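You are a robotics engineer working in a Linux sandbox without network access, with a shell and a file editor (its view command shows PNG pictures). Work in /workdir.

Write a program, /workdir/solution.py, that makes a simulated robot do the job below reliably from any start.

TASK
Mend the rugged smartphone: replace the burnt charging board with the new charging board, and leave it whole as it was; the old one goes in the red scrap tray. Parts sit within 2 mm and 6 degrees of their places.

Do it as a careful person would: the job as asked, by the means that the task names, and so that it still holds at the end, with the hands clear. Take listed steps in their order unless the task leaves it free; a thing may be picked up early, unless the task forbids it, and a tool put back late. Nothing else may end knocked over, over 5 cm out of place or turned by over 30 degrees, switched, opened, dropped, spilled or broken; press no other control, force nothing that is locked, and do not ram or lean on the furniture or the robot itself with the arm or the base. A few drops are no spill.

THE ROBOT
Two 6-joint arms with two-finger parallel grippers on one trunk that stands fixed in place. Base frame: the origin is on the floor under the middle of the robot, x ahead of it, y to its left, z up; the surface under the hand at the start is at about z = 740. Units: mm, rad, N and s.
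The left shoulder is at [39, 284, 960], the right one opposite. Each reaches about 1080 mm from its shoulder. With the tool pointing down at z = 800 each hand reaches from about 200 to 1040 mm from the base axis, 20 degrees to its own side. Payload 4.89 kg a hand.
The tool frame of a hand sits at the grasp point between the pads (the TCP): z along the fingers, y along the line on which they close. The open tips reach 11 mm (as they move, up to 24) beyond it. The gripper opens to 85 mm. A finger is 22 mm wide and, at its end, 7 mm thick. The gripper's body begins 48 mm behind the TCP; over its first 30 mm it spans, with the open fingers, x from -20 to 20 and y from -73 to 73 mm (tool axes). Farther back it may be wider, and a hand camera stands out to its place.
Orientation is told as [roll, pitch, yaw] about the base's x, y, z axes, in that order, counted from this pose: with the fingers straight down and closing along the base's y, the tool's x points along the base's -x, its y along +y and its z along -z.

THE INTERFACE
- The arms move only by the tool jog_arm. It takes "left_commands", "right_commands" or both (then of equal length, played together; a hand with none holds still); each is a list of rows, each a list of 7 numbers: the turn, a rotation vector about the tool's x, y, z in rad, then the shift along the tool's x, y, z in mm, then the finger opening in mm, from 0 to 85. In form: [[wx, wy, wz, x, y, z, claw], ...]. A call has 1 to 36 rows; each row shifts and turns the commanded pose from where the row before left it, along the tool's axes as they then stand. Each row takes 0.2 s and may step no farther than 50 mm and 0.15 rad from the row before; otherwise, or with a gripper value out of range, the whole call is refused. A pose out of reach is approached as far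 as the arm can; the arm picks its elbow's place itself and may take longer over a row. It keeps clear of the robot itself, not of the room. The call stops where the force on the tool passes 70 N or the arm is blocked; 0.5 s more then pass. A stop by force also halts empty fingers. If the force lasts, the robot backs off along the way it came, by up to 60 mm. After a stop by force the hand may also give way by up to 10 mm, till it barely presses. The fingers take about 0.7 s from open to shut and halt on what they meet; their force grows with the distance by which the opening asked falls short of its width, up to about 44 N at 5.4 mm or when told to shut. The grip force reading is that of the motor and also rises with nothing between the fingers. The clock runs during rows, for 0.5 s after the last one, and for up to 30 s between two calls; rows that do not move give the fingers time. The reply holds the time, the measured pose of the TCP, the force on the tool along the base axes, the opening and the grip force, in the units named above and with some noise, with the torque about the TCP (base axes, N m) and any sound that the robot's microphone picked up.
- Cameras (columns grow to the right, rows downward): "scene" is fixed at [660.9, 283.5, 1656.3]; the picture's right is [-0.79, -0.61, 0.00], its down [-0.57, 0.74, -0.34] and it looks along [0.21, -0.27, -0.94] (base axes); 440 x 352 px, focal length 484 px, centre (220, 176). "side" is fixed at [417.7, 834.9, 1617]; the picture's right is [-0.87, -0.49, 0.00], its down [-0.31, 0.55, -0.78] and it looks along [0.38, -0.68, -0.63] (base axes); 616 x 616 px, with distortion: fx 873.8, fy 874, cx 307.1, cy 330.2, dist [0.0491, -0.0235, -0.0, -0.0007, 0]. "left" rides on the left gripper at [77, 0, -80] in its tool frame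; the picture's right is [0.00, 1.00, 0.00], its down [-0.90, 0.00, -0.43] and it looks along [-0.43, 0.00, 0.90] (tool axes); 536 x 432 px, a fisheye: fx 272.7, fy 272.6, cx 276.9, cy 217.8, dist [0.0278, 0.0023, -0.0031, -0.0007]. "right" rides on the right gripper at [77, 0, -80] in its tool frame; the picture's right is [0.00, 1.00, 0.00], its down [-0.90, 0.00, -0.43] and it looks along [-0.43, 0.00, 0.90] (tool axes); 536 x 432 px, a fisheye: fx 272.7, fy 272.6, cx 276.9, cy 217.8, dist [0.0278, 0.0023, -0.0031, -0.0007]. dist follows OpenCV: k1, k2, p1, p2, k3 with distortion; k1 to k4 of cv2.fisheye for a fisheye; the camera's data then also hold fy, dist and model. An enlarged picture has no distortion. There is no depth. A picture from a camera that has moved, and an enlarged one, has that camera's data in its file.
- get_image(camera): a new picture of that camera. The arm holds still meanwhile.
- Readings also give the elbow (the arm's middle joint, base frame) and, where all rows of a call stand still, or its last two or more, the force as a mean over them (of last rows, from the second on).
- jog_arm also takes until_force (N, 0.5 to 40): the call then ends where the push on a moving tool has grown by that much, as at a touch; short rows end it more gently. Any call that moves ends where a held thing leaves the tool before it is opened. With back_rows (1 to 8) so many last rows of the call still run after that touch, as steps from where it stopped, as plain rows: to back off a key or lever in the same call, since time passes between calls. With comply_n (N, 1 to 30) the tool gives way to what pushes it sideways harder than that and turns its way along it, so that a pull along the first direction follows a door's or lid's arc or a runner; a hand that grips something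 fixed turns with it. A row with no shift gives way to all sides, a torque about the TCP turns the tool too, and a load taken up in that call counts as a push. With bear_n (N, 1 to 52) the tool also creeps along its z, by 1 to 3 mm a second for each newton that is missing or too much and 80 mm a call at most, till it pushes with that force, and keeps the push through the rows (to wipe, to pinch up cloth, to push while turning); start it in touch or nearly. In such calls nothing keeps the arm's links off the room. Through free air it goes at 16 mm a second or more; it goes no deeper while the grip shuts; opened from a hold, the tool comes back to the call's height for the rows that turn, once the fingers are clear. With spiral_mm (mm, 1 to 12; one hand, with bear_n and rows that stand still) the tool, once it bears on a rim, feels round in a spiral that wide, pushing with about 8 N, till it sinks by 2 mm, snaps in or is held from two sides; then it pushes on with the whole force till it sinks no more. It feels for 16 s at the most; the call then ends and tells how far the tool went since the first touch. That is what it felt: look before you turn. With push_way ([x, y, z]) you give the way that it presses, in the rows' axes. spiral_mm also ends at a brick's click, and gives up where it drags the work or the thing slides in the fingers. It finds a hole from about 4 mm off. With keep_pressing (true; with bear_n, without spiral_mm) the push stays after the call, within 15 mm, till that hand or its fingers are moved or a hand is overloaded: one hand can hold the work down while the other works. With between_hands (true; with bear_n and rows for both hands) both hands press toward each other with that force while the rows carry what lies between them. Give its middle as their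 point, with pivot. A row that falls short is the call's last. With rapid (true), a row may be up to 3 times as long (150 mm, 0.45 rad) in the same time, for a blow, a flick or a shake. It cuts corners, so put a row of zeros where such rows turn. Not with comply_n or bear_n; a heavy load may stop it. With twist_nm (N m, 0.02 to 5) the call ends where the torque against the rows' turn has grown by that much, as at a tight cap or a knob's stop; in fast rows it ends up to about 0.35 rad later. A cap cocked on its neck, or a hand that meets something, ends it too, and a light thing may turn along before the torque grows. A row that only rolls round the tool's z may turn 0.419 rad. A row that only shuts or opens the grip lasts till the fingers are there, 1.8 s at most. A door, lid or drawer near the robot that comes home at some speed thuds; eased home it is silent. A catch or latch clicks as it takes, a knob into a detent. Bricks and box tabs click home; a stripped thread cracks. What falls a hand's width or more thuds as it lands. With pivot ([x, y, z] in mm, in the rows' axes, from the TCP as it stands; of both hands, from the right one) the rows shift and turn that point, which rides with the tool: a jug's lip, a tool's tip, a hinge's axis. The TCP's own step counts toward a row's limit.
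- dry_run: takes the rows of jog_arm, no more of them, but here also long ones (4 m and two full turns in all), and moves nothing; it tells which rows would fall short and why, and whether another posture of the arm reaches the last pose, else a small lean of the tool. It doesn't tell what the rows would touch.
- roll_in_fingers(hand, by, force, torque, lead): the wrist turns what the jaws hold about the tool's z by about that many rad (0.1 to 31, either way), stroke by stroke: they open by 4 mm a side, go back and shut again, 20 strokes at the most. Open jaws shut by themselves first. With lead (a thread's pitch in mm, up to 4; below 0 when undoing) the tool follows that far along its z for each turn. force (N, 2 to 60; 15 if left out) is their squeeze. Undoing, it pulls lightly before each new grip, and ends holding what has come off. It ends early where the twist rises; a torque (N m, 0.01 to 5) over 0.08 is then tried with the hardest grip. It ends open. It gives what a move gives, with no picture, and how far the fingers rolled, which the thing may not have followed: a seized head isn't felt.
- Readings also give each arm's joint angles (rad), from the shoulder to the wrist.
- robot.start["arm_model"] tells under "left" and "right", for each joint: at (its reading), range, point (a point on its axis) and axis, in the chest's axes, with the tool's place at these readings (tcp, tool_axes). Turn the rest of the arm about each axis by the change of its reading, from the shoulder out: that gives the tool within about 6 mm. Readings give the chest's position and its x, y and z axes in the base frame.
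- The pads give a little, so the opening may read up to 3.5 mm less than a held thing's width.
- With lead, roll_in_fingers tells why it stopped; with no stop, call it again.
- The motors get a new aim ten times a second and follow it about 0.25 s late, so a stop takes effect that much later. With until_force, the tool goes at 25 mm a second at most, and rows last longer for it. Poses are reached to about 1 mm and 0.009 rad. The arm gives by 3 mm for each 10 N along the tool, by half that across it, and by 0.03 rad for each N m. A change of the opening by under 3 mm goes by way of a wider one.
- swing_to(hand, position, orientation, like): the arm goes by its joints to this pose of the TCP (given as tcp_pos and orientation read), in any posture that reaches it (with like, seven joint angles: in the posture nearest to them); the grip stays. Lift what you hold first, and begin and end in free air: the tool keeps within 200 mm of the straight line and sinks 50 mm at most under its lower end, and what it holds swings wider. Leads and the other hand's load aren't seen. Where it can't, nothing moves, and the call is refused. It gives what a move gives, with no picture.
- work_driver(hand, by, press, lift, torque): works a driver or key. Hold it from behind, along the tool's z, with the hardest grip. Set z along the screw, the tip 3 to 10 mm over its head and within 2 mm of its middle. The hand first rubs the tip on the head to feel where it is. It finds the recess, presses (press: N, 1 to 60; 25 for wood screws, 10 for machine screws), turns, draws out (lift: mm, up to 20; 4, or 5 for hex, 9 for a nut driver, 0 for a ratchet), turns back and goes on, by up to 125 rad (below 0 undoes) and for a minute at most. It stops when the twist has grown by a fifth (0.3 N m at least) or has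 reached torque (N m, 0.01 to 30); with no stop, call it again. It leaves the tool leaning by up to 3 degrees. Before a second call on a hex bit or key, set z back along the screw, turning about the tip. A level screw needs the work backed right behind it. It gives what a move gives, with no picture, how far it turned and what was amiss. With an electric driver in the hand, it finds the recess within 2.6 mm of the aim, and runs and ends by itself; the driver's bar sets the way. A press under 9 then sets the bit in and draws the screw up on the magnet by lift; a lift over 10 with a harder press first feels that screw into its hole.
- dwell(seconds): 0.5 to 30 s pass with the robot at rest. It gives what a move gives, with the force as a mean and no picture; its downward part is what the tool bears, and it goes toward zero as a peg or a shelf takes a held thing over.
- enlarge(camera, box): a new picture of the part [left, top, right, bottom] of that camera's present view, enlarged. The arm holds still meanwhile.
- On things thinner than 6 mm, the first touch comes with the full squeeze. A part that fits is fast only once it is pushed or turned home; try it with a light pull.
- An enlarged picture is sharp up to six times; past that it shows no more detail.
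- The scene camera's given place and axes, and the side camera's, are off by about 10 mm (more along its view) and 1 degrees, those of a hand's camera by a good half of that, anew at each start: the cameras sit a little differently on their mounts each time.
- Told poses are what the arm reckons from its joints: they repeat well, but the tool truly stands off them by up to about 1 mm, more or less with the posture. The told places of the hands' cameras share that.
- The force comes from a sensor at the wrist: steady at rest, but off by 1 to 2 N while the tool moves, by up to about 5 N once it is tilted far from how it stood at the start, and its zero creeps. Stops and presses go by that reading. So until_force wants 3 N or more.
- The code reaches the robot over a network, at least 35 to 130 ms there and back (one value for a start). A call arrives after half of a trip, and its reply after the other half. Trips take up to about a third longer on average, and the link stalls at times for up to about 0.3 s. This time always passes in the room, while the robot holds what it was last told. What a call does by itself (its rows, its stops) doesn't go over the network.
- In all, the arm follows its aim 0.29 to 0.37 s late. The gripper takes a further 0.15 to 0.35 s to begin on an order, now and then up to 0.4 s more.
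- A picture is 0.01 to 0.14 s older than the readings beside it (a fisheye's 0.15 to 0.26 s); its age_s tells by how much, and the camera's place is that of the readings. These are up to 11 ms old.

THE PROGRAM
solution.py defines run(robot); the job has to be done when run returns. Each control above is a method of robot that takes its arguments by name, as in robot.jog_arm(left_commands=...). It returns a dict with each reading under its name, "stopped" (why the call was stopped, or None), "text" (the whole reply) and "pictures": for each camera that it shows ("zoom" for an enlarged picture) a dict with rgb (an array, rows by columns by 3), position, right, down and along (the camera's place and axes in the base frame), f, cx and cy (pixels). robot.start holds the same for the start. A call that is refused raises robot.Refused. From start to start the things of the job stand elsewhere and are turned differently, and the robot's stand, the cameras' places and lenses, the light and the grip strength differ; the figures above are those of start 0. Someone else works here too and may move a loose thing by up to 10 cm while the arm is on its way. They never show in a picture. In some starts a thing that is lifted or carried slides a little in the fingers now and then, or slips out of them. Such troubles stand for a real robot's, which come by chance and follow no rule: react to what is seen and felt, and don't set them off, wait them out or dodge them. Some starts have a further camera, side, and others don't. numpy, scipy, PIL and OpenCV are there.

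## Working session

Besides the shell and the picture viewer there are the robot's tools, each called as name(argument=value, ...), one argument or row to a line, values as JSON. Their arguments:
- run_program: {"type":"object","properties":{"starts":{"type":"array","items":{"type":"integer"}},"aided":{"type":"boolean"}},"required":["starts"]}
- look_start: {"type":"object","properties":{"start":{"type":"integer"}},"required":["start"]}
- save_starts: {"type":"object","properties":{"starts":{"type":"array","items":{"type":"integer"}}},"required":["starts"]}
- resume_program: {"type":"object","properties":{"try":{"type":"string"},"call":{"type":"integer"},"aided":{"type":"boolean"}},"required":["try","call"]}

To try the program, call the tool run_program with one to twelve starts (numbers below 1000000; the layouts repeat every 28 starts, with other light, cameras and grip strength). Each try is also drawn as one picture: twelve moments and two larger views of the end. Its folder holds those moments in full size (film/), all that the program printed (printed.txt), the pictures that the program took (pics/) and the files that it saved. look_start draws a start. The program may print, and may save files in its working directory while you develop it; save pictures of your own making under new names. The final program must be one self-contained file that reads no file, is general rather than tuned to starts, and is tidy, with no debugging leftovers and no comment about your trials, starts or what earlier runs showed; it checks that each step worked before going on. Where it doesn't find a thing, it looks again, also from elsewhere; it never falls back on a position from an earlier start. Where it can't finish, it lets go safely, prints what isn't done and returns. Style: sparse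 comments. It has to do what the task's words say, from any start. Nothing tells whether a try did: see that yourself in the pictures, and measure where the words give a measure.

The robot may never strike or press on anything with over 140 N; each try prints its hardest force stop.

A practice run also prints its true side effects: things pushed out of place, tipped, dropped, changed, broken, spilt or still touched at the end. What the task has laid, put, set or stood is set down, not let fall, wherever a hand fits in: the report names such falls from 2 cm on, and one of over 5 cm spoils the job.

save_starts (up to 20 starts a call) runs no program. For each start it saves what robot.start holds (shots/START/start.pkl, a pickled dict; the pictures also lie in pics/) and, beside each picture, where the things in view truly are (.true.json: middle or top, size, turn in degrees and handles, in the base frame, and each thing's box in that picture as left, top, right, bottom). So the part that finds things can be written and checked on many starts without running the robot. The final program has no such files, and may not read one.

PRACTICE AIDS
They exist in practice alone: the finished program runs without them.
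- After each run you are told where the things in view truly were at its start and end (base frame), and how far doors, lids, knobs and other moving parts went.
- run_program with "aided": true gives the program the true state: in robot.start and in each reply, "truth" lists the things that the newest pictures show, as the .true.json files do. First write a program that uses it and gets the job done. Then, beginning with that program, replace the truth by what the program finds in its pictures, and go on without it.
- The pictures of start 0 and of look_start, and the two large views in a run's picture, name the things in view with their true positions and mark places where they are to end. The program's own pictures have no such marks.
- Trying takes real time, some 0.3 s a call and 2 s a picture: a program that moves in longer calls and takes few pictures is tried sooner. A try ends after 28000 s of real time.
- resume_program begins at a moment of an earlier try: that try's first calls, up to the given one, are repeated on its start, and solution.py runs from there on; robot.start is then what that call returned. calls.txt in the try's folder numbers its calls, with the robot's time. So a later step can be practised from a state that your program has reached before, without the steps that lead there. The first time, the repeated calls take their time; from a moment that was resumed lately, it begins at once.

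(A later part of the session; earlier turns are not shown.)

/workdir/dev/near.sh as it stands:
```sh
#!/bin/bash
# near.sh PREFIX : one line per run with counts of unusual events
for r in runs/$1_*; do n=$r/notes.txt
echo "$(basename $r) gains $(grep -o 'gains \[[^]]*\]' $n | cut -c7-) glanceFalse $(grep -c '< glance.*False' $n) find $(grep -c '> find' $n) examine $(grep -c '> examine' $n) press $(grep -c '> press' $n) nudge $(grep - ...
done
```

run_program(
  starts=[2011,2007,2997,2998,2999,3000,3001,3002,3003,3004,3005,3006],
  aided=true,
)

```text
start 2011: the program ran to its end; ended at 716 s after 428 calls; force stops 0; side effects: none; picture: runs/036_start2011/film.png
truly, at the start (base frame, mm): charging board middle [719.0, 0.0, 753.0], turned -84.0 degrees; back cover middle [837.0, 100.0, 774.0], turned -90.0 degrees; rugged phone frame middle [837.0, 100.0, 763.0], turned -90.0 degrees; camera module middle [878.0, 112.0, 768.0], turned -90.0 degrees; corner guard middle [897.0, 123.0, 774.0], turned -90.0 degrees; corner guard middle [897.0, 77.0, 774.0], turned -90.0 degrees; corner guard middle [777.0, 123.0, 774.0], turned -90.0 degrees; corner guard middle [777.0, 77.0, 774.0], turned -90.0 degrees; red scrap tray top [962.0, -70.0, 744.0], turned -90.0 degrees; cover rest middle [797.0, 345.0, 745.0], turned -90.0 degrees; yellow lead middle [731.0, -467.0, 742.0]; spares rest middle [719.0, 0.0, 745.0], turned -84.0 degrees; yellow small plug middle [849.0, -444.0, 744.0], turned -90.0 degrees; pin block middle [872.0, -90.0, 745.0], turned -90.0 degrees; yellow wide plug middle [849.0, -492.0, 744.0], turned -90.0 degrees
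truly, at the end (base frame, mm): phone battery middle [831.0, 100.0, 761.0], turned -90.0 degrees; charging board middle [788.0, 99.0, 762.0], turned -90.0 degrees; back cover middle [837.0, 99.0, 774.0], turned -90.0 degrees; rugged phone frame middle [837.0, 100.0, 763.0], turned -90.0 degrees; main board middle [876.0, 100.0, 761.0], turned -90.0 degrees; camera module middle [878.0, 112.0, 768.0], turned -90.0 degrees; loudspeaker middle [784.0, 100.0, 766.0], turned -90.0 degrees; link cable middle [830.0, 95.0, 767.0], turned -90.0 degrees; corner guard middle [897.0, 123.0, 774.0], turned -90.0 degrees; corner guard middle [897.0, 77.0, 774.0], turned -90.0 degrees; corner guard middle [777.0, 123.0, 774.0], turned -90.0 degrees; corner guard middle [777.0, 77.0, 774.0], turned -90.0 degrees; burnt charging board middle [962.0, -71.0, 746.0], turned -100.0 degrees; red scrap tray top [962.0, -70.0, 744.0], turned -90.0 degrees; scrap tray middle [962.0, -70.0, 752.0], turned -90.0 degrees; pin block middle [872.0, -91.0, 745.0], turned -90.0 degrees
Done: the new charging board is in, the phone is closed and the burnt board is in the scrap tray.
calls 428 t 715.6 cpu 62 drops 0

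start 2007: the program ran to its end; ended at 646 s after 384 calls; force stops 0; side effects: none; picture: runs/036_start2007/film.png
truly, at the start (base frame, mm): charging board middle [649.0, 1.0, 753.0], turned -91.0 degrees; back cover middle [787.0, 100.0, 774.0], turned -90.0 degrees; rugged phone frame middle [787.0, 100.0, 763.0], turned -90.0 degrees; camera module middle [828.0, 112.0, 768.0], turned -90.0 degrees; corner guard middle [847.0, 123.0, 774.0], turned -90.0 degrees; corner guard middle [847.0, 77.0, 774.0], turned -90.0 degrees; corner guard middle [727.0, 123.0, 774.0], turned -90.0 degrees; corner guard middle [727.0, 77.0, 774.0], turned -90.0 degrees; red scrap tray top [912.0, -70.0, 744.0], turned -90.0 degrees; cover rest middle [747.0, 345.0, 745.0], turned -90.0 degrees; spares rest middle [649.0, 1.0, 745.0], turned -91.0 degrees; pin block middle [822.0, -90.0, 745.0], turned -90.0 degrees; yellow lead middle [681.0, -467.0, 742.0]; yellow small plug middle [799.0, -444.0, 744.0], turned -90.0 degrees; scrap tray middle [912.0, -70.0, 752.0], turned -90.0 degrees; yellow wide plug middle [799.0, -492.0, 744.0], turned -90.0 degrees
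truly, at the end (base frame, mm): phone battery middle [781.0, 100.0, 761.0], turned -90.0 degrees; charging board middle [738.0, 99.0, 762.0], turned -90.0 degrees; back cover middle [787.0, 100.0, 774.0], turned -90.0 degrees; rugged phone frame middle [787.0, 100.0, 763.0], turned -90.0 degrees; main board middle [826.0, 100.0, 761.0], turned -90.0 degrees; camera module middle [828.0, 112.0, 768.0], turned -90.0 degrees; loudspeaker middle [734.0, 100.0, 766.0], turned -90.0 degrees; link cable middle [780.0, 95.0, 767.0], turned -90.0 degrees; corner guard middle [847.0, 123.0, 774.0], turned -90.0 degrees; corner guard middle [847.0, 77.0, 774.0], turned -90.0 degrees; corner guard middle [727.0, 123.0, 774.0], turned -91.0 degrees; corner guard middle [727.0, 77.0, 774.0], turned -90.0 degrees; burnt charging board middle [912.0, -70.0, 746.0], turned -90.0 degrees; red scrap tray top [912.0, -70.0, 744.0], turned -90.0 degrees; scrap tray middle [912.0, -70.0, 752.0], turned -90.0 degrees; pin block middle [822.0, -90.0, 745.0], turned -90.0 degrees
Done: the new charging board is in, the phone is closed and the burnt board is in the scrap tray.
calls 384 t 646.1 cpu 53 drops 0

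start 2997: the program ran to its end; ended at 606 s after 389 calls; force stops 0; side effects: none; picture: runs/036_start2997/film.png
truly, at the start (base frame, mm): charging board middle [706.0, 1.0, 753.0], turned -82.0 degrees; back cover middle [837.0, 100.0, 774.0], turned -90.0 degrees; rugged phone frame middle [837.0, 100.0, 763.0], turned -90.0 degrees; camera module middle [878.0, 112.0, 768.0], turned -90.0 degrees; corner guard middle [897.0, 123.0, 774.0], turned -90.0 degrees; corner guard middle [897.0, 77.0, 774.0], turned -90.0 degrees; corner guard middle [777.0, 123.0, 774.0], turned -90.0 degrees; corner guard middle [777.0, 77.0, 774.0], turned -90.0 degrees; red scrap tray top [962.0, -70.0, 744.0], turned -90.0 degrees; cover rest middle [797.0, 345.0, 745.0], turned -90.0 degrees; spares rest middle [706.0, 1.0, 745.0], turned -82.0 degrees; pin block middle [872.0, -90.0, 745.0], turned -90.0 degrees
truly, at the end (base frame, mm): phone battery middle [831.0, 100.0, 761.0], turned -90.0 degrees; charging board middle [788.0, 100.0, 762.0], turned -90.0 degrees; back cover middle [837.0, 100.0, 774.0], turned -90.0 degrees; rugged phone frame middle [837.0, 100.0, 763.0], turned -90.0 degrees; main board middle [876.0, 100.0, 761.0], turned -90.0 degrees; camera module middle [878.0, 112.0, 768.0], turned -90.0 degrees; loudspeaker middle [784.0, 100.0, 766.0], turned -90.0 degrees; link cable middle [830.0, 95.0, 767.0], turned -90.0 degrees; corner guard middle [897.0, 123.0, 774.0], turned -90.0 degrees; corner guard middle [897.0, 77.0, 774.0], turned -90.0 degrees; corner guard middle [777.0, 123.0, 774.0], turned -90.0 degrees; corner guard middle [777.0, 77.0, 774.0], turned -90.0 degrees; burnt charging board middle [962.0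, -70.0, 746.0], turned -100.0 degrees; red scrap tray top [962.0, -70.0, 744.0], turned -90.0 degrees; scrap tray middle [962.0, -70.0, 752.0], turned -90.0 degrees; leaflet middle [1121.0, 49.0, 873.0], turned -89.0 degrees
Done: the new charging board is in, the phone is closed and the burnt board is in the scrap tray.
calls 389 t 605.9 cpu 43 drops 0

start 2998: the program ran to its end; ended at 613 s after 380 calls; force stops 0; side effects: none; picture: runs/036_start2998/film.png
truly, at the start (base frame, mm): charging board middle [715.0, 37.0, 753.0], turned -59.0 degrees; back cover middle [837.0, 150.0, 774.0], turned -90.0 degrees; rugged phone frame middle [837.0, 150.0, 763.0], turned -90.0 degrees; camera module middle [878.0, 162.0, 768.0], turned -90.0 degrees; corner guard middle [897.0, 173.0, 774.0], turned -90.0 degrees; corner guard middle [897.0, 127.0, 774.0], turned -90.0 degrees; corner guard middle [777.0, 173.0, 774.0], turned -90.0 degrees; corner guard middle [777.0, 127.0, 774.0], turned -90.0 degrees; red scrap tray top [962.0, -20.0, 744.0], turned -90.0 degrees; cover rest middle [797.0, 395.0, 745.0], turned -90.0 degrees; spares rest middle [715.0, 37.0, 745.0], turned -59.0 degrees
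truly, at the end (base frame, mm): phone battery middle [831.0, 150.0, 761.0], turned -90.0 degrees; charging board middle [788.0, 150.0, 762.0], turned -90.0 degrees; back cover middle [837.0, 150.0, 774.0], turned -90.0 degrees; rugged phone frame middle [837.0, 150.0, 763.0], turned -90.0 degrees; main board middle [876.0, 150.0, 761.0], turned -90.0 degrees; camera module middle [878.0, 162.0, 768.0], turned -90.0 degrees; loudspeaker middle [784.0, 150.0, 766.0], turned -90.0 degrees; link cable middle [830.0, 145.0, 767.0], turned -90.0 degrees; corner guard middle [897.0, 173.0, 774.0], turned -90.0 degrees; corner guard middle [897.0, 127.0, 774.0], turned -90.0 degrees; corner guard middle [777.0, 173.0, 774.0], turned -91.0 degrees; corner guard middle [777.0, 127.0, 774.0], turned -90.0 degrees; burnt charging board middle [961.0, -20.0, 746.0], turned -90.0 degrees; red scrap tray top [962.0, -20.0, 744.0], turned -90.0 degrees; scrap tray middle [962.0, -20.0, 752.0], turned -90.0 degrees; pin block middle [872.0, -40.0, 745.0], turned -90.0 degrees
Done: the new charging board is in, the phone is closed and the burnt board is in the scrap tray.
calls 380 t 612.6 cpu 50 drops 0

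start 2999: the program ran to its end; ended at 644 s after 391 calls; force stops 0; side effects: none; picture: runs/036_start2999/film.png
truly, at the start (base frame, mm): charging board middle [775.0, -98.0, 753.0], turned -127.0 degrees; back cover middle [837.0, 50.0, 774.0], turned -90.0 degrees; rugged phone frame middle [837.0, 50.0, 763.0], turned -90.0 degrees; camera module middle [878.0, 62.0, 768.0], turned -90.0 degrees; corner guard middle [897.0, 73.0, 774.0], turned -90.0 degrees; corner guard middle [897.0, 27.0, 774.0], turned -90.0 degrees; corner guard middle [777.0, 73.0, 774.0], turned -90.0 degrees; corner guard middle [777.0, 27.0, 774.0], turned -90.0 degrees; red scrap tray top [962.0, -120.0, 744.0], turned -90.0 degrees; spares rest middle [775.0, -98.0, 745.0], turned -127.0 degrees; pin block middle [872.0, -140.0, 745.0], turned -90.0 degrees; cover rest middle [797.0, 295.0, 745.0], turned -90.0 degrees; scrap tray middle [962.0, -120.0, 752.0], turned -90.0 degrees; yellow lead middle [731.0, -517.0, 742.0]
truly, at the end (base frame, mm): phone battery middle [831.0, 50.0, 761.0], turned -90.0 degrees; charging board middle [788.0, 50.0, 762.0], turned -90.0 degrees; back cover middle [837.0, 50.0, 774.0], turned -90.0 degrees; rugged phone frame middle [837.0, 50.0, 763.0], turned -90.0 degrees; main board middle [876.0, 50.0, 761.0], turned -90.0 degrees; camera module middle [878.0, 62.0, 768.0], turned -90.0 degrees; loudspeaker middle [784.0, 50.0, 766.0], turned -90.0 degrees; link cable middle [830.0, 45.0, 767.0], turned -90.0 degrees; corner guard middle [897.0, 73.0, 774.0], turned -90.0 degrees; corner guard middle [897.0, 27.0, 774.0], turned -90.0 degrees; corner guard middle [777.0, 73.0, 774.0], turned -91.0 degrees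; corner guard middle [777.0, 27.0, 774.0], turned -90.0 degrees; burnt charging board middle [962.0, -121.0, 746.0], turned -120.0 degrees; red scrap tray top [962.0, -120.0, 744.0], turned -90.0 degrees; scrap tray middle [962.0, -120.0, 752.0], turned -90.0 degrees; leaflet middle [1122.0, -7.0, 873.0], turned -90.0 degrees
Done: the new charging board is in, the phone is closed and the burnt board is in the scrap tray.
calls 391 t 643.9 cpu 53 drops 0

start 3000: the program ran to its end; ended at 608 s after 392 calls; force stops 0; side effects: none; picture: runs/036_start3000/film.png
truly, at the start (base frame, mm): charging board middle [604.0, -20.0, 753.0], turned -95.0 degrees; back cover middle [787.0, 50.0, 774.0], turned -90.0 degrees; rugged phone frame middle [787.0, 50.0, 763.0], turned -90.0 degrees; camera module middle [828.0, 62.0, 768.0], turned -90.0 degrees; corner guard middle [847.0, 73.0, 774.0], turned -90.0 degrees; corner guard middle [847.0, 27.0, 774.0], turned -90.0 degrees; corner guard middle [727.0, 73.0, 774.0], turned -90.0 degrees; corner guard middle [727.0, 27.0, 774.0], turned -90.0 degrees; red scrap tray top [723.0, -183.0, 744.0], turned 23.0 degrees; scrap tray middle [723.0, -183.0, 752.0], turned 23.0 degrees; cover rest middle [747.0, 295.0, 745.0], turned -90.0 degrees; pin block middle [822.0, -140.0, 745.0], turned -90.0 degrees; yellow lead middle [681.0, -517.0, 742.0]; spares rest middle [604.0, -20.0, 745.0], turned -95.0 degrees; yellow small plug middle [799.0, -494.0, 744.0], turned -90.0 degrees; loan phone middle [926.0, -455.0, 773.0], turned -90.0 degrees
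truly, at the end (base frame, mm): phone battery middle [781.0, 50.0, 761.0], turned -90.0 degrees; charging board middle [738.0, 50.0, 762.0], turned -90.0 degrees; back cover middle [787.0, 50.0, 774.0], turned -90.0 degrees; rugged phone frame middle [787.0, 50.0, 763.0], turned -90.0 degrees; main board middle [826.0, 50.0, 761.0], turned -90.0 degrees; camera module middle [828.0, 62.0, 768.0], turned -90.0 degrees; loudspeaker middle [734.0, 50.0, 766.0], turned -90.0 degrees; link cable middle [780.0, 45.0, 767.0], turned -90.0 degrees; corner guard middle [847.0, 73.0, 774.0], turned -90.0 degrees; corner guard middle [847.0, 27.0, 774.0], turned -90.0 degrees; corner guard middle [727.0, 73.0, 774.0], turned -90.0 degrees; corner guard middle [727.0, 27.0, 774.0], turned -90.0 degrees; burnt charging board middle [722.0, -183.0, 746.0], turned -106.0 degrees; red scrap tray top [723.0, -183.0, 744.0], turned 23.0 degrees; leaflet middle [1072.0, 38.0, 873.0], turned -97.0 degrees; pin block middle [822.0, -140.0, 745.0], turned -90.0 degrees
Done: the new charging board is in, the phone is closed and the burnt board is in the scrap tray.
calls 392 t 607.7 cpu 31 drops 0

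start 3001: the program ran to its end; ended at 673 s after 431 calls; force stops 0; side effects: none; picture: runs/036_start3001/film.png
truly, at the start (base frame, mm): charging board middle [709.0, 16.0, 753.0], turned -55.0 degrees; back cover middle [837.0, 100.0, 774.0], turned -90.0 degrees; rugged phone frame middle [837.0, 100.0, 763.0], turned -90.0 degrees; camera module middle [878.0, 112.0, 768.0], turned -90.0 degrees; corner guard middle [897.0, 123.0, 774.0], turned -90.0 degrees; corner guard middle [897.0, 77.0, 774.0], turned -90.0 degrees; corner guard middle [777.0, 123.0, 774.0], turned -90.0 degrees; corner guard middle [777.0, 77.0, 774.0], turned -90.0 degrees; red scrap tray top [962.0, -70.0, 744.0], turned -90.0 degrees; cover rest middle [797.0, 345.0, 745.0], turned -90.0 degrees; spares rest middle [709.0, 16.0, 745.0], turned -55.0 degrees; pin block middle [872.0, -90.0, 745.0], turned -90.0 degrees; yellow lead middle [731.0, -467.0, 742.0]
truly, at the end (base frame, mm): phone battery middle [831.0, 100.0, 761.0], turned -90.0 degrees; charging board middle [788.0, 99.0, 762.0], turned -90.0 degrees; back cover middle [837.0, 100.0, 774.0], turned -90.0 degrees; rugged phone frame middle [837.0, 100.0, 763.0], turned -90.0 degrees; main board middle [876.0, 100.0, 761.0], turned -90.0 degrees; camera module middle [878.0, 112.0, 768.0], turned -90.0 degrees; loudspeaker middle [784.0, 100.0, 766.0], turned -90.0 degrees; link cable middle [830.0, 95.0, 767.0], turned -90.0 degrees; corner guard middle [897.0, 123.0, 774.0], turned -90.0 degrees; corner guard middle [897.0, 77.0, 774.0], turned -90.0 degrees; corner guard middle [777.0, 123.0, 774.0], turned -90.0 degrees; corner guard middle [777.0, 77.0, 774.0], turned -90.0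 degrees; burnt charging board middle [962.0, -70.0, 746.0], turned -100.0 degrees; red scrap tray top [962.0, -70.0, 744.0], turned -90.0 degrees; scrap tray middle [962.0, -70.0, 752.0], turned -90.0 degrees; pin block middle [873.0, -90.0, 745.0], turned -90.0 degrees
Done: the new charging board is in, the phone is closed and the burnt board is in the scrap tray.
calls 431 t 672.6 cpu 43 drops 0

start 3002: the program ran to its end; ended at 616 s after 373 calls; force stops 0; side effects: none; picture: runs/036_start3002/film.png
truly, at the start (base frame, mm): charging board middle [780.0, -72.0, 753.0], turned -126.0 degrees; back cover middle [837.0, 50.0, 774.0], turned -90.0 degrees; rugged phone frame middle [837.0, 50.0, 763.0], turned -90.0 degrees; camera module middle [878.0, 62.0, 768.0], turned -90.0 degrees; corner guard middle [897.0, 73.0, 774.0], turned -90.0 degrees; corner guard middle [897.0, 27.0, 774.0], turned -90.0 degrees; corner guard middle [777.0, 73.0, 774.0], turned -90.0 degrees; corner guard middle [777.0, 27.0, 774.0], turned -90.0 degrees; red scrap tray top [670.0, -71.0, 744.0], turned 55.0 degrees; scrap tray middle [670.0, -71.0, 752.0], turned 55.0 degrees; spares rest middle [780.0, -72.0, 745.0], turned -126.0 degrees; pin block middle [872.0, -140.0, 745.0], turned -90.0 degrees; yellow lead middle [731.0, -517.0, 742.0]; yellow small plug middle [849.0, -494.0, 744.0], turned -90.0 degrees; cover rest middle [797.0, 295.0, 745.0], turned -90.0 degrees; yellow wide plug middle [849.0, -542.0, 744.0], turned -90.0 degrees
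truly, at the end (base frame, mm): phone battery middle [831.0, 50.0, 761.0], turned -90.0 degrees; charging board middle [788.0, 50.0, 762.0], turned -90.0 degrees; back cover middle [837.0, 50.0, 774.0], turned -90.0 degrees; rugged phone frame middle [837.0, 50.0, 763.0], turned -90.0 degrees; main board middle [876.0, 50.0, 761.0], turned -90.0 degrees; camera module middle [878.0, 62.0, 768.0], turned -90.0 degrees; loudspeaker middle [784.0, 50.0, 766.0], turned -90.0 degrees; link cable middle [830.0, 45.0, 767.0], turned -90.0 degrees; corner guard middle [897.0, 73.0, 774.0], turned -90.0 degrees; corner guard middle [897.0, 27.0, 774.0], turned -90.0 degrees; corner guard middle [777.0, 73.0, 774.0], turned -90.0 degrees; corner guard middle [777.0, 27.0, 774.0], turned -90.0 degrees; burnt charging board middle [670.0, -72.0, 746.0], turned -86.0 degrees; red scrap tray top [670.0, -71.0, 744.0], turned 55.0 degrees; spares rest middle [780.0, -72.0, 745.0], turned -126.0 degrees; leaflet middle [1096.0, 125.0, 873.0], turned -78.0 degrees
Done: the new charging board is in, the phone is closed and the burnt board is in the scrap tray.
calls 373 t 616.3 cpu 63 drops 0

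start 3003: the program ran to its end; ended at 561 s after 355 calls; force stops 0; side effects: none; picture: runs/036_start3003/film.png
truly, at the start (base frame, mm): charging board middle [760.0, 60.0, 753.0], turned -91.0 degrees; back cover middle [787.0, 150.0, 774.0], turned -90.0 degrees; rugged phone frame middle [787.0, 150.0, 763.0], turned -90.0 degrees; camera module middle [828.0, 162.0, 768.0], turned -90.0 degrees; corner guard middle [847.0, 173.0, 774.0], turned -90.0 degrees; corner guard middle [847.0, 127.0, 774.0], turned -90.0 degrees; corner guard middle [727.0, 173.0, 774.0], turned -90.0 degrees; corner guard middle [727.0, 127.0, 774.0], turned -90.0 degrees; red scrap tray top [633.0, 151.0, 744.0], turned 5.0 degrees; cover rest middle [747.0, 395.0, 745.0], turned -90.0 degrees; scrap tray middle [633.0, 151.0, 752.0], turned 5.0 degrees; spares rest middle [760.0, 60.0, 745.0], turned -91.0 degrees; pin block middle [822.0, -40.0, 745.0], turned -90.0 degrees
truly, at the end (base frame, mm): phone battery middle [781.0, 150.0, 761.0], turned -90.0 degrees; charging board middle [738.0, 150.0, 762.0], turned -90.0 degrees; back cover middle [787.0, 149.0, 774.0], turned -90.0 degrees; rugged phone frame middle [787.0, 150.0, 763.0], turned -90.0 degrees; main board middle [826.0, 150.0, 761.0], turned -90.0 degrees; camera module middle [828.0, 162.0, 768.0], turned -90.0 degrees; loudspeaker middle [734.0, 150.0, 766.0], turned -90.0 degrees; link cable middle [780.0, 145.0, 767.0], turned -90.0 degrees; corner guard middle [847.0, 173.0, 774.0], turned -90.0 degrees; corner guard middle [847.0, 127.0, 774.0], turned -90.0 degrees; corner guard middle [727.0, 173.0, 774.0], turned -90.0 degrees; corner guard middle [727.0, 127.0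, 774.0], turned -90.0 degrees; burnt charging board middle [633.0, 151.0, 746.0], turned -85.0 degrees; red scrap tray top [633.0, 151.0, 744.0], turned 5.0 degrees; spares rest middle [760.0, 60.0, 745.0], turned -91.0 degrees; pin block middle [822.0, -40.0, 745.0], turned -90.0 degrees
Done: the new charging board is in, the phone is closed and the burnt board is in the scrap tray.
calls 355 t 560.9 cpu 31 drops 0

start 3004: the program ran to its end; ended at 764 s after 446 calls; force stops 0; side effects: none; picture: runs/036_start3004/film.png
truly, at the start (base frame, mm): charging board middle [727.0, 8.0, 753.0], turned -87.0 degrees; back cover middle [787.0, 150.0, 774.0], turned -90.0 degrees; rugged phone frame middle [787.0, 150.0, 763.0], turned -90.0 degrees; camera module middle [828.0, 162.0, 768.0], turned -90.0 degrees; corner guard middle [847.0, 173.0, 774.0], turned -90.0 degrees; corner guard middle [847.0, 127.0, 774.0], turned -90.0 degrees; corner guard middle [727.0, 173.0, 774.0], turned -90.0 degrees; corner guard middle [727.0, 127.0, 774.0], turned -90.0 degrees; red scrap tray top [912.0, -20.0, 744.0], turned -90.0 degrees; cover rest middle [747.0, 395.0, 745.0], turned -90.0 degrees; spares rest middle [727.0, 8.0, 745.0], turned -87.0 degrees; pin block middle [822.0, -40.0, 745.0], turned -90.0 degrees; yellow lead middle [681.0, -417.0, 742.0]; yellow small plug middle [799.0, -394.0, 744.0], turned -90.0 degrees; scrap tray middle [912.0, -20.0, 752.0], turned -90.0 degrees; loan phone middle [926.0, -355.0, 773.0], turned -90.0 degrees
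truly, at the end (base frame, mm): phone battery middle [781.0, 150.0, 761.0], turned -90.0 degrees; charging board middle [738.0, 150.0, 762.0], turned -90.0 degrees; back cover middle [787.0, 150.0, 774.0], turned -90.0 degrees; rugged phone frame middle [787.0, 150.0, 763.0], turned -90.0 degrees; main board middle [826.0, 150.0, 761.0], turned -90.0 degrees; camera module middle [828.0, 162.0, 768.0], turned -90.0 degrees; loudspeaker middle [734.0, 150.0, 766.0], turned -90.0 degrees; link cable middle [780.0, 145.0, 767.0], turned -90.0 degrees; corner guard middle [847.0, 173.0, 774.0], turned -90.0 degrees; corner guard middle [847.0, 127.0, 774.0], turned -90.0 degrees; corner guard middle [727.0, 173.0, 774.0], turned 0.0 degrees; corner guard middle [727.0, 127.0, 774.0], turned -90.0 degrees; burnt charging board middle [912.0, -21.0, 746.0], turned -90.0 degrees; red scrap tray top [912.0, -20.0, 744.0], turned -90.0 degrees; scrap tray middle [912.0, -20.0, 752.0], turned -90.0 degrees; spares rest middle [727.0, 8.0, 745.0], turned -87.0 degrees
Done: the new charging board is in, the phone is closed and the burnt board is in the scrap tray.
calls 446 t 764.1 cpu 75 drops 0

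start 3005: the program ran to its end; ended at 625 s after 381 calls; force stops 0; side effects: none; picture: runs/036_start3005/film.png
truly, at the start (base frame, mm): charging board middle [867.0, 109.0, 753.0], turned -94.0 degrees; back cover middle [887.0, 200.0, 774.0], turned -90.0 degrees; rugged phone frame middle [887.0, 200.0, 763.0], turned -90.0 degrees; camera module middle [928.0, 212.0, 768.0], turned -90.0 degrees; corner guard middle [947.0, 223.0, 774.0], turned -90.0 degrees; corner guard middle [947.0, 177.0, 774.0], turned -90.0 degrees; corner guard middle [827.0, 223.0, 774.0], turned -90.0 degrees; corner guard middle [827.0, 177.0, 774.0], turned -90.0 degrees; red scrap tray top [723.0, 159.0, 744.0], turned -96.0 degrees; scrap tray middle [723.0, 159.0, 752.0], turned -96.0 degrees; cover rest middle [847.0, 445.0, 745.0], turned -90.0 degrees; yellow lead middle [781.0, -367.0, 742.0]
truly, at the end (base frame, mm): phone battery middle [881.0, 200.0, 761.0], turned -90.0 degrees; charging board middle [838.0, 200.0, 762.0], turned -90.0 degrees; back cover middle [887.0, 199.0, 774.0], turned -90.0 degrees; rugged phone frame middle [887.0, 200.0, 763.0], turned -90.0 degrees; main board middle [926.0, 200.0, 761.0], turned -90.0 degrees; camera module middle [928.0, 212.0, 768.0], turned -90.0 degrees; loudspeaker middle [834.0, 200.0, 766.0], turned -90.0 degrees; link cable middle [880.0, 195.0, 767.0], turned -90.0 degrees; corner guard middle [947.0, 223.0, 774.0], turned -90.0 degrees; corner guard middle [947.0, 177.0, 774.0], turned -90.0 degrees; corner guard middle [827.0, 223.0, 774.0], turned -90.0 degrees; corner guard middle [827.0, 177.0, 774.0], turned -90.0 degrees; burnt charging board middle [723.0, 159.0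, 746.0], turned -86.0 degrees; red scrap tray top [723.0, 159.0, 744.0], turned -96.0 degrees; spares rest middle [867.0, 109.0, 745.0], turned -94.0 degrees; pin block middle [923.0, 10.0, 745.0], turned -90.0 degrees
Done: the new charging board is in, the phone is closed and the burnt board is in the scrap tray.
calls 381 t 624.6 cpu 48 drops 0

start 3006: the program ran to its end; ended at 572 s after 372 calls; force stops 0; side effects: none; picture: runs/036_start3006/film.png
truly, at the start (base frame, mm): charging board middle [657.0, 33.0, 753.0], turned -66.0 degrees; back cover middle [837.0, 100.0, 774.0], turned -90.0 degrees; rugged phone frame middle [837.0, 100.0, 763.0], turned -90.0 degrees; camera module middle [878.0, 112.0, 768.0], turned -90.0 degrees; corner guard middle [897.0, 123.0, 774.0], turned -90.0 degrees; corner guard middle [897.0, 77.0, 774.0], turned -90.0 degrees; corner guard middle [777.0, 123.0, 774.0], turned -90.0 degrees; corner guard middle [777.0, 77.0, 774.0], turned -90.0 degrees; red scrap tray top [962.0, -70.0, 744.0], turned -90.0 degrees; cover rest middle [797.0, 345.0, 745.0], turned -90.0 degrees; yellow lead middle [731.0, -467.0, 742.0]; spares rest middle [657.0, 33.0, 745.0], turned -66.0 degrees; yellow small plug middle [849.0, -444.0, 744.0], turned -90.0 degrees; pin block middle [872.0, -90.0, 745.0], turned -90.0 degrees; yellow wide plug middle [849.0, -492.0, 744.0], turned -90.0 degrees; loan phone middle [976.0, -405.0, 773.0], turned -90.0 degrees
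truly, at the end (base frame, mm): phone battery middle [831.0, 100.0, 761.0], turned -90.0 degrees; charging board middle [788.0, 100.0, 762.0], turned -90.0 degrees; back cover middle [837.0, 100.0, 774.0], turned -90.0 degrees; rugged phone frame middle [837.0, 100.0, 763.0], turned -90.0 degrees; main board middle [876.0, 100.0, 761.0], turned -90.0 degrees; camera module middle [878.0, 112.0, 768.0], turned -90.0 degrees; loudspeaker middle [784.0, 100.0, 766.0], turned -90.0 degrees; link cable middle [830.0, 95.0, 767.0], turned -90.0 degrees; corner guard middle [897.0, 123.0, 774.0], turned -90.0 degrees; corner guard middle [897.0, 77.0, 774.0], turned -90.0 degrees; corner guard middle [777.0, 123.0, 774.0], turned -90.0 degrees; corner guard middle [777.0, 77.0, 774.0], turned -90.0 degrees; burnt charging board middle [962.0, -70.0, 746.0], turned -100.0 degrees; red scrap tray top [962.0, -70.0, 744.0], turned -90.0 degrees; scrap tray middle [962.0, -70.0, 752.0], turned -90.0 degrees; pin block middle [872.0, -90.0, 745.0], turned -90.0 degrees
Done: the new charging board is in, the phone is closed and the burnt board is in the scrap tray.
calls 372 t 571.9 cpu 41 drops 0
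```

```bash
cd /workdir; cat dev/mk.sh; dev/near.sh 036; ls
```

```text
#!/bin/bash
# mk.sh final | mk.sh [MOST] [CHANCE dict] [SEED]
cd /workdir
{ cat dev/p0.py; cat dev/p1.py; echo; cat dev/p2.py; echo; cat dev/p3.py; } > tmp/plain.py
if [ "$1" = final ]; then cp tmp/plain.py solution.py; else
{ cat tmp/plain.py; echo; echo "MOST, CHANCE, SEED = ${1:-0}, ${2:-{\}}, ${3:-0}"; cat dev/h.py; } > solution.py; fi
python3 -m py_compile solution.py && wc -l solution.py
036_start2007 gains [1.01 1.   0.95] glanceFalse 0 find 0 examine 8 press 1 nudge 0 failpick 0 feels 18 picks 16 upset 0 bigerr 0
036_start2011 gains [1.1 1.  1. ] glanceFalse 0 find 0 examine 9 press 1 nudge 0 failpick 0 feels 19 picks 16 upset 0 bigerr 0
036_start2997 gains [1.01 1.   1.04] glanceFalse 0 find 0 examine 5 press 0 nudge 0 failpick 0 feels 19 picks 16 upset 0 bigerr 2
036_start2998 gains [0.98 1.   1.04] glanceFalse 0 find 0 examine 6 press 0 nudge 0 failpick 0 feels 16 picks 16 upset 0 bigerr 0
036_start2999 gains [1.07 1.   0.93] glanceFalse 0 find 0 examine 7 press 1 nudge 0 failpick 0 feels 16 picks 16 upset 0 bigerr 1
036_start3000 gains [1.04 1.   0.98] glanceFalse 0 find 0 examine 4 press 0 nudge 0 failpick 0 feels 23 picks 16 upset 0 bigerr 0
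036_start3001 gains [1.   1.   0.98] glanceFalse 0 find 0 examine 5 press 0 nudge 0 failpick 0 feels 23 picks 16 upset 0 bigerr 0
036_start3002 gains [1.   1.   1.02] glanceFalse 1 find 2 examine 7 press 0 nudge 0 failpick 0 feels 15 picks 17 upset 2 bigerr 1
036_start3003 gains [1.02 1.   0.97] glanceFalse 0 find 0 examine 4 press 0 nudge 0 failpick 0 feels 17 picks 16 upset 0 bigerr 1
036_start3004 gains [0.99 1.   1.01] glanceFalse 0 find 1 examine 9 press 1 nudge 0 failpick 0 feels 20 picks 19 upset 1 bigerr 0
036_start3005 gains [1.04 1.   1.  ] glanceFalse 0 find 1 examine 5 press 0 nudge 0 failpick 0 feels 18 picks 16 upset 1 bigerr 0
036_start3006 gains [1. 1. 1.] glanceFalse 0 find 0 examine 5 press 0 nudge 0 failpick 0 feels 17 picks 16 upset 0 bigerr 0
__pycache__
dev
dev_v1
pics
runs
shots
solution.py
start0
tmp
```

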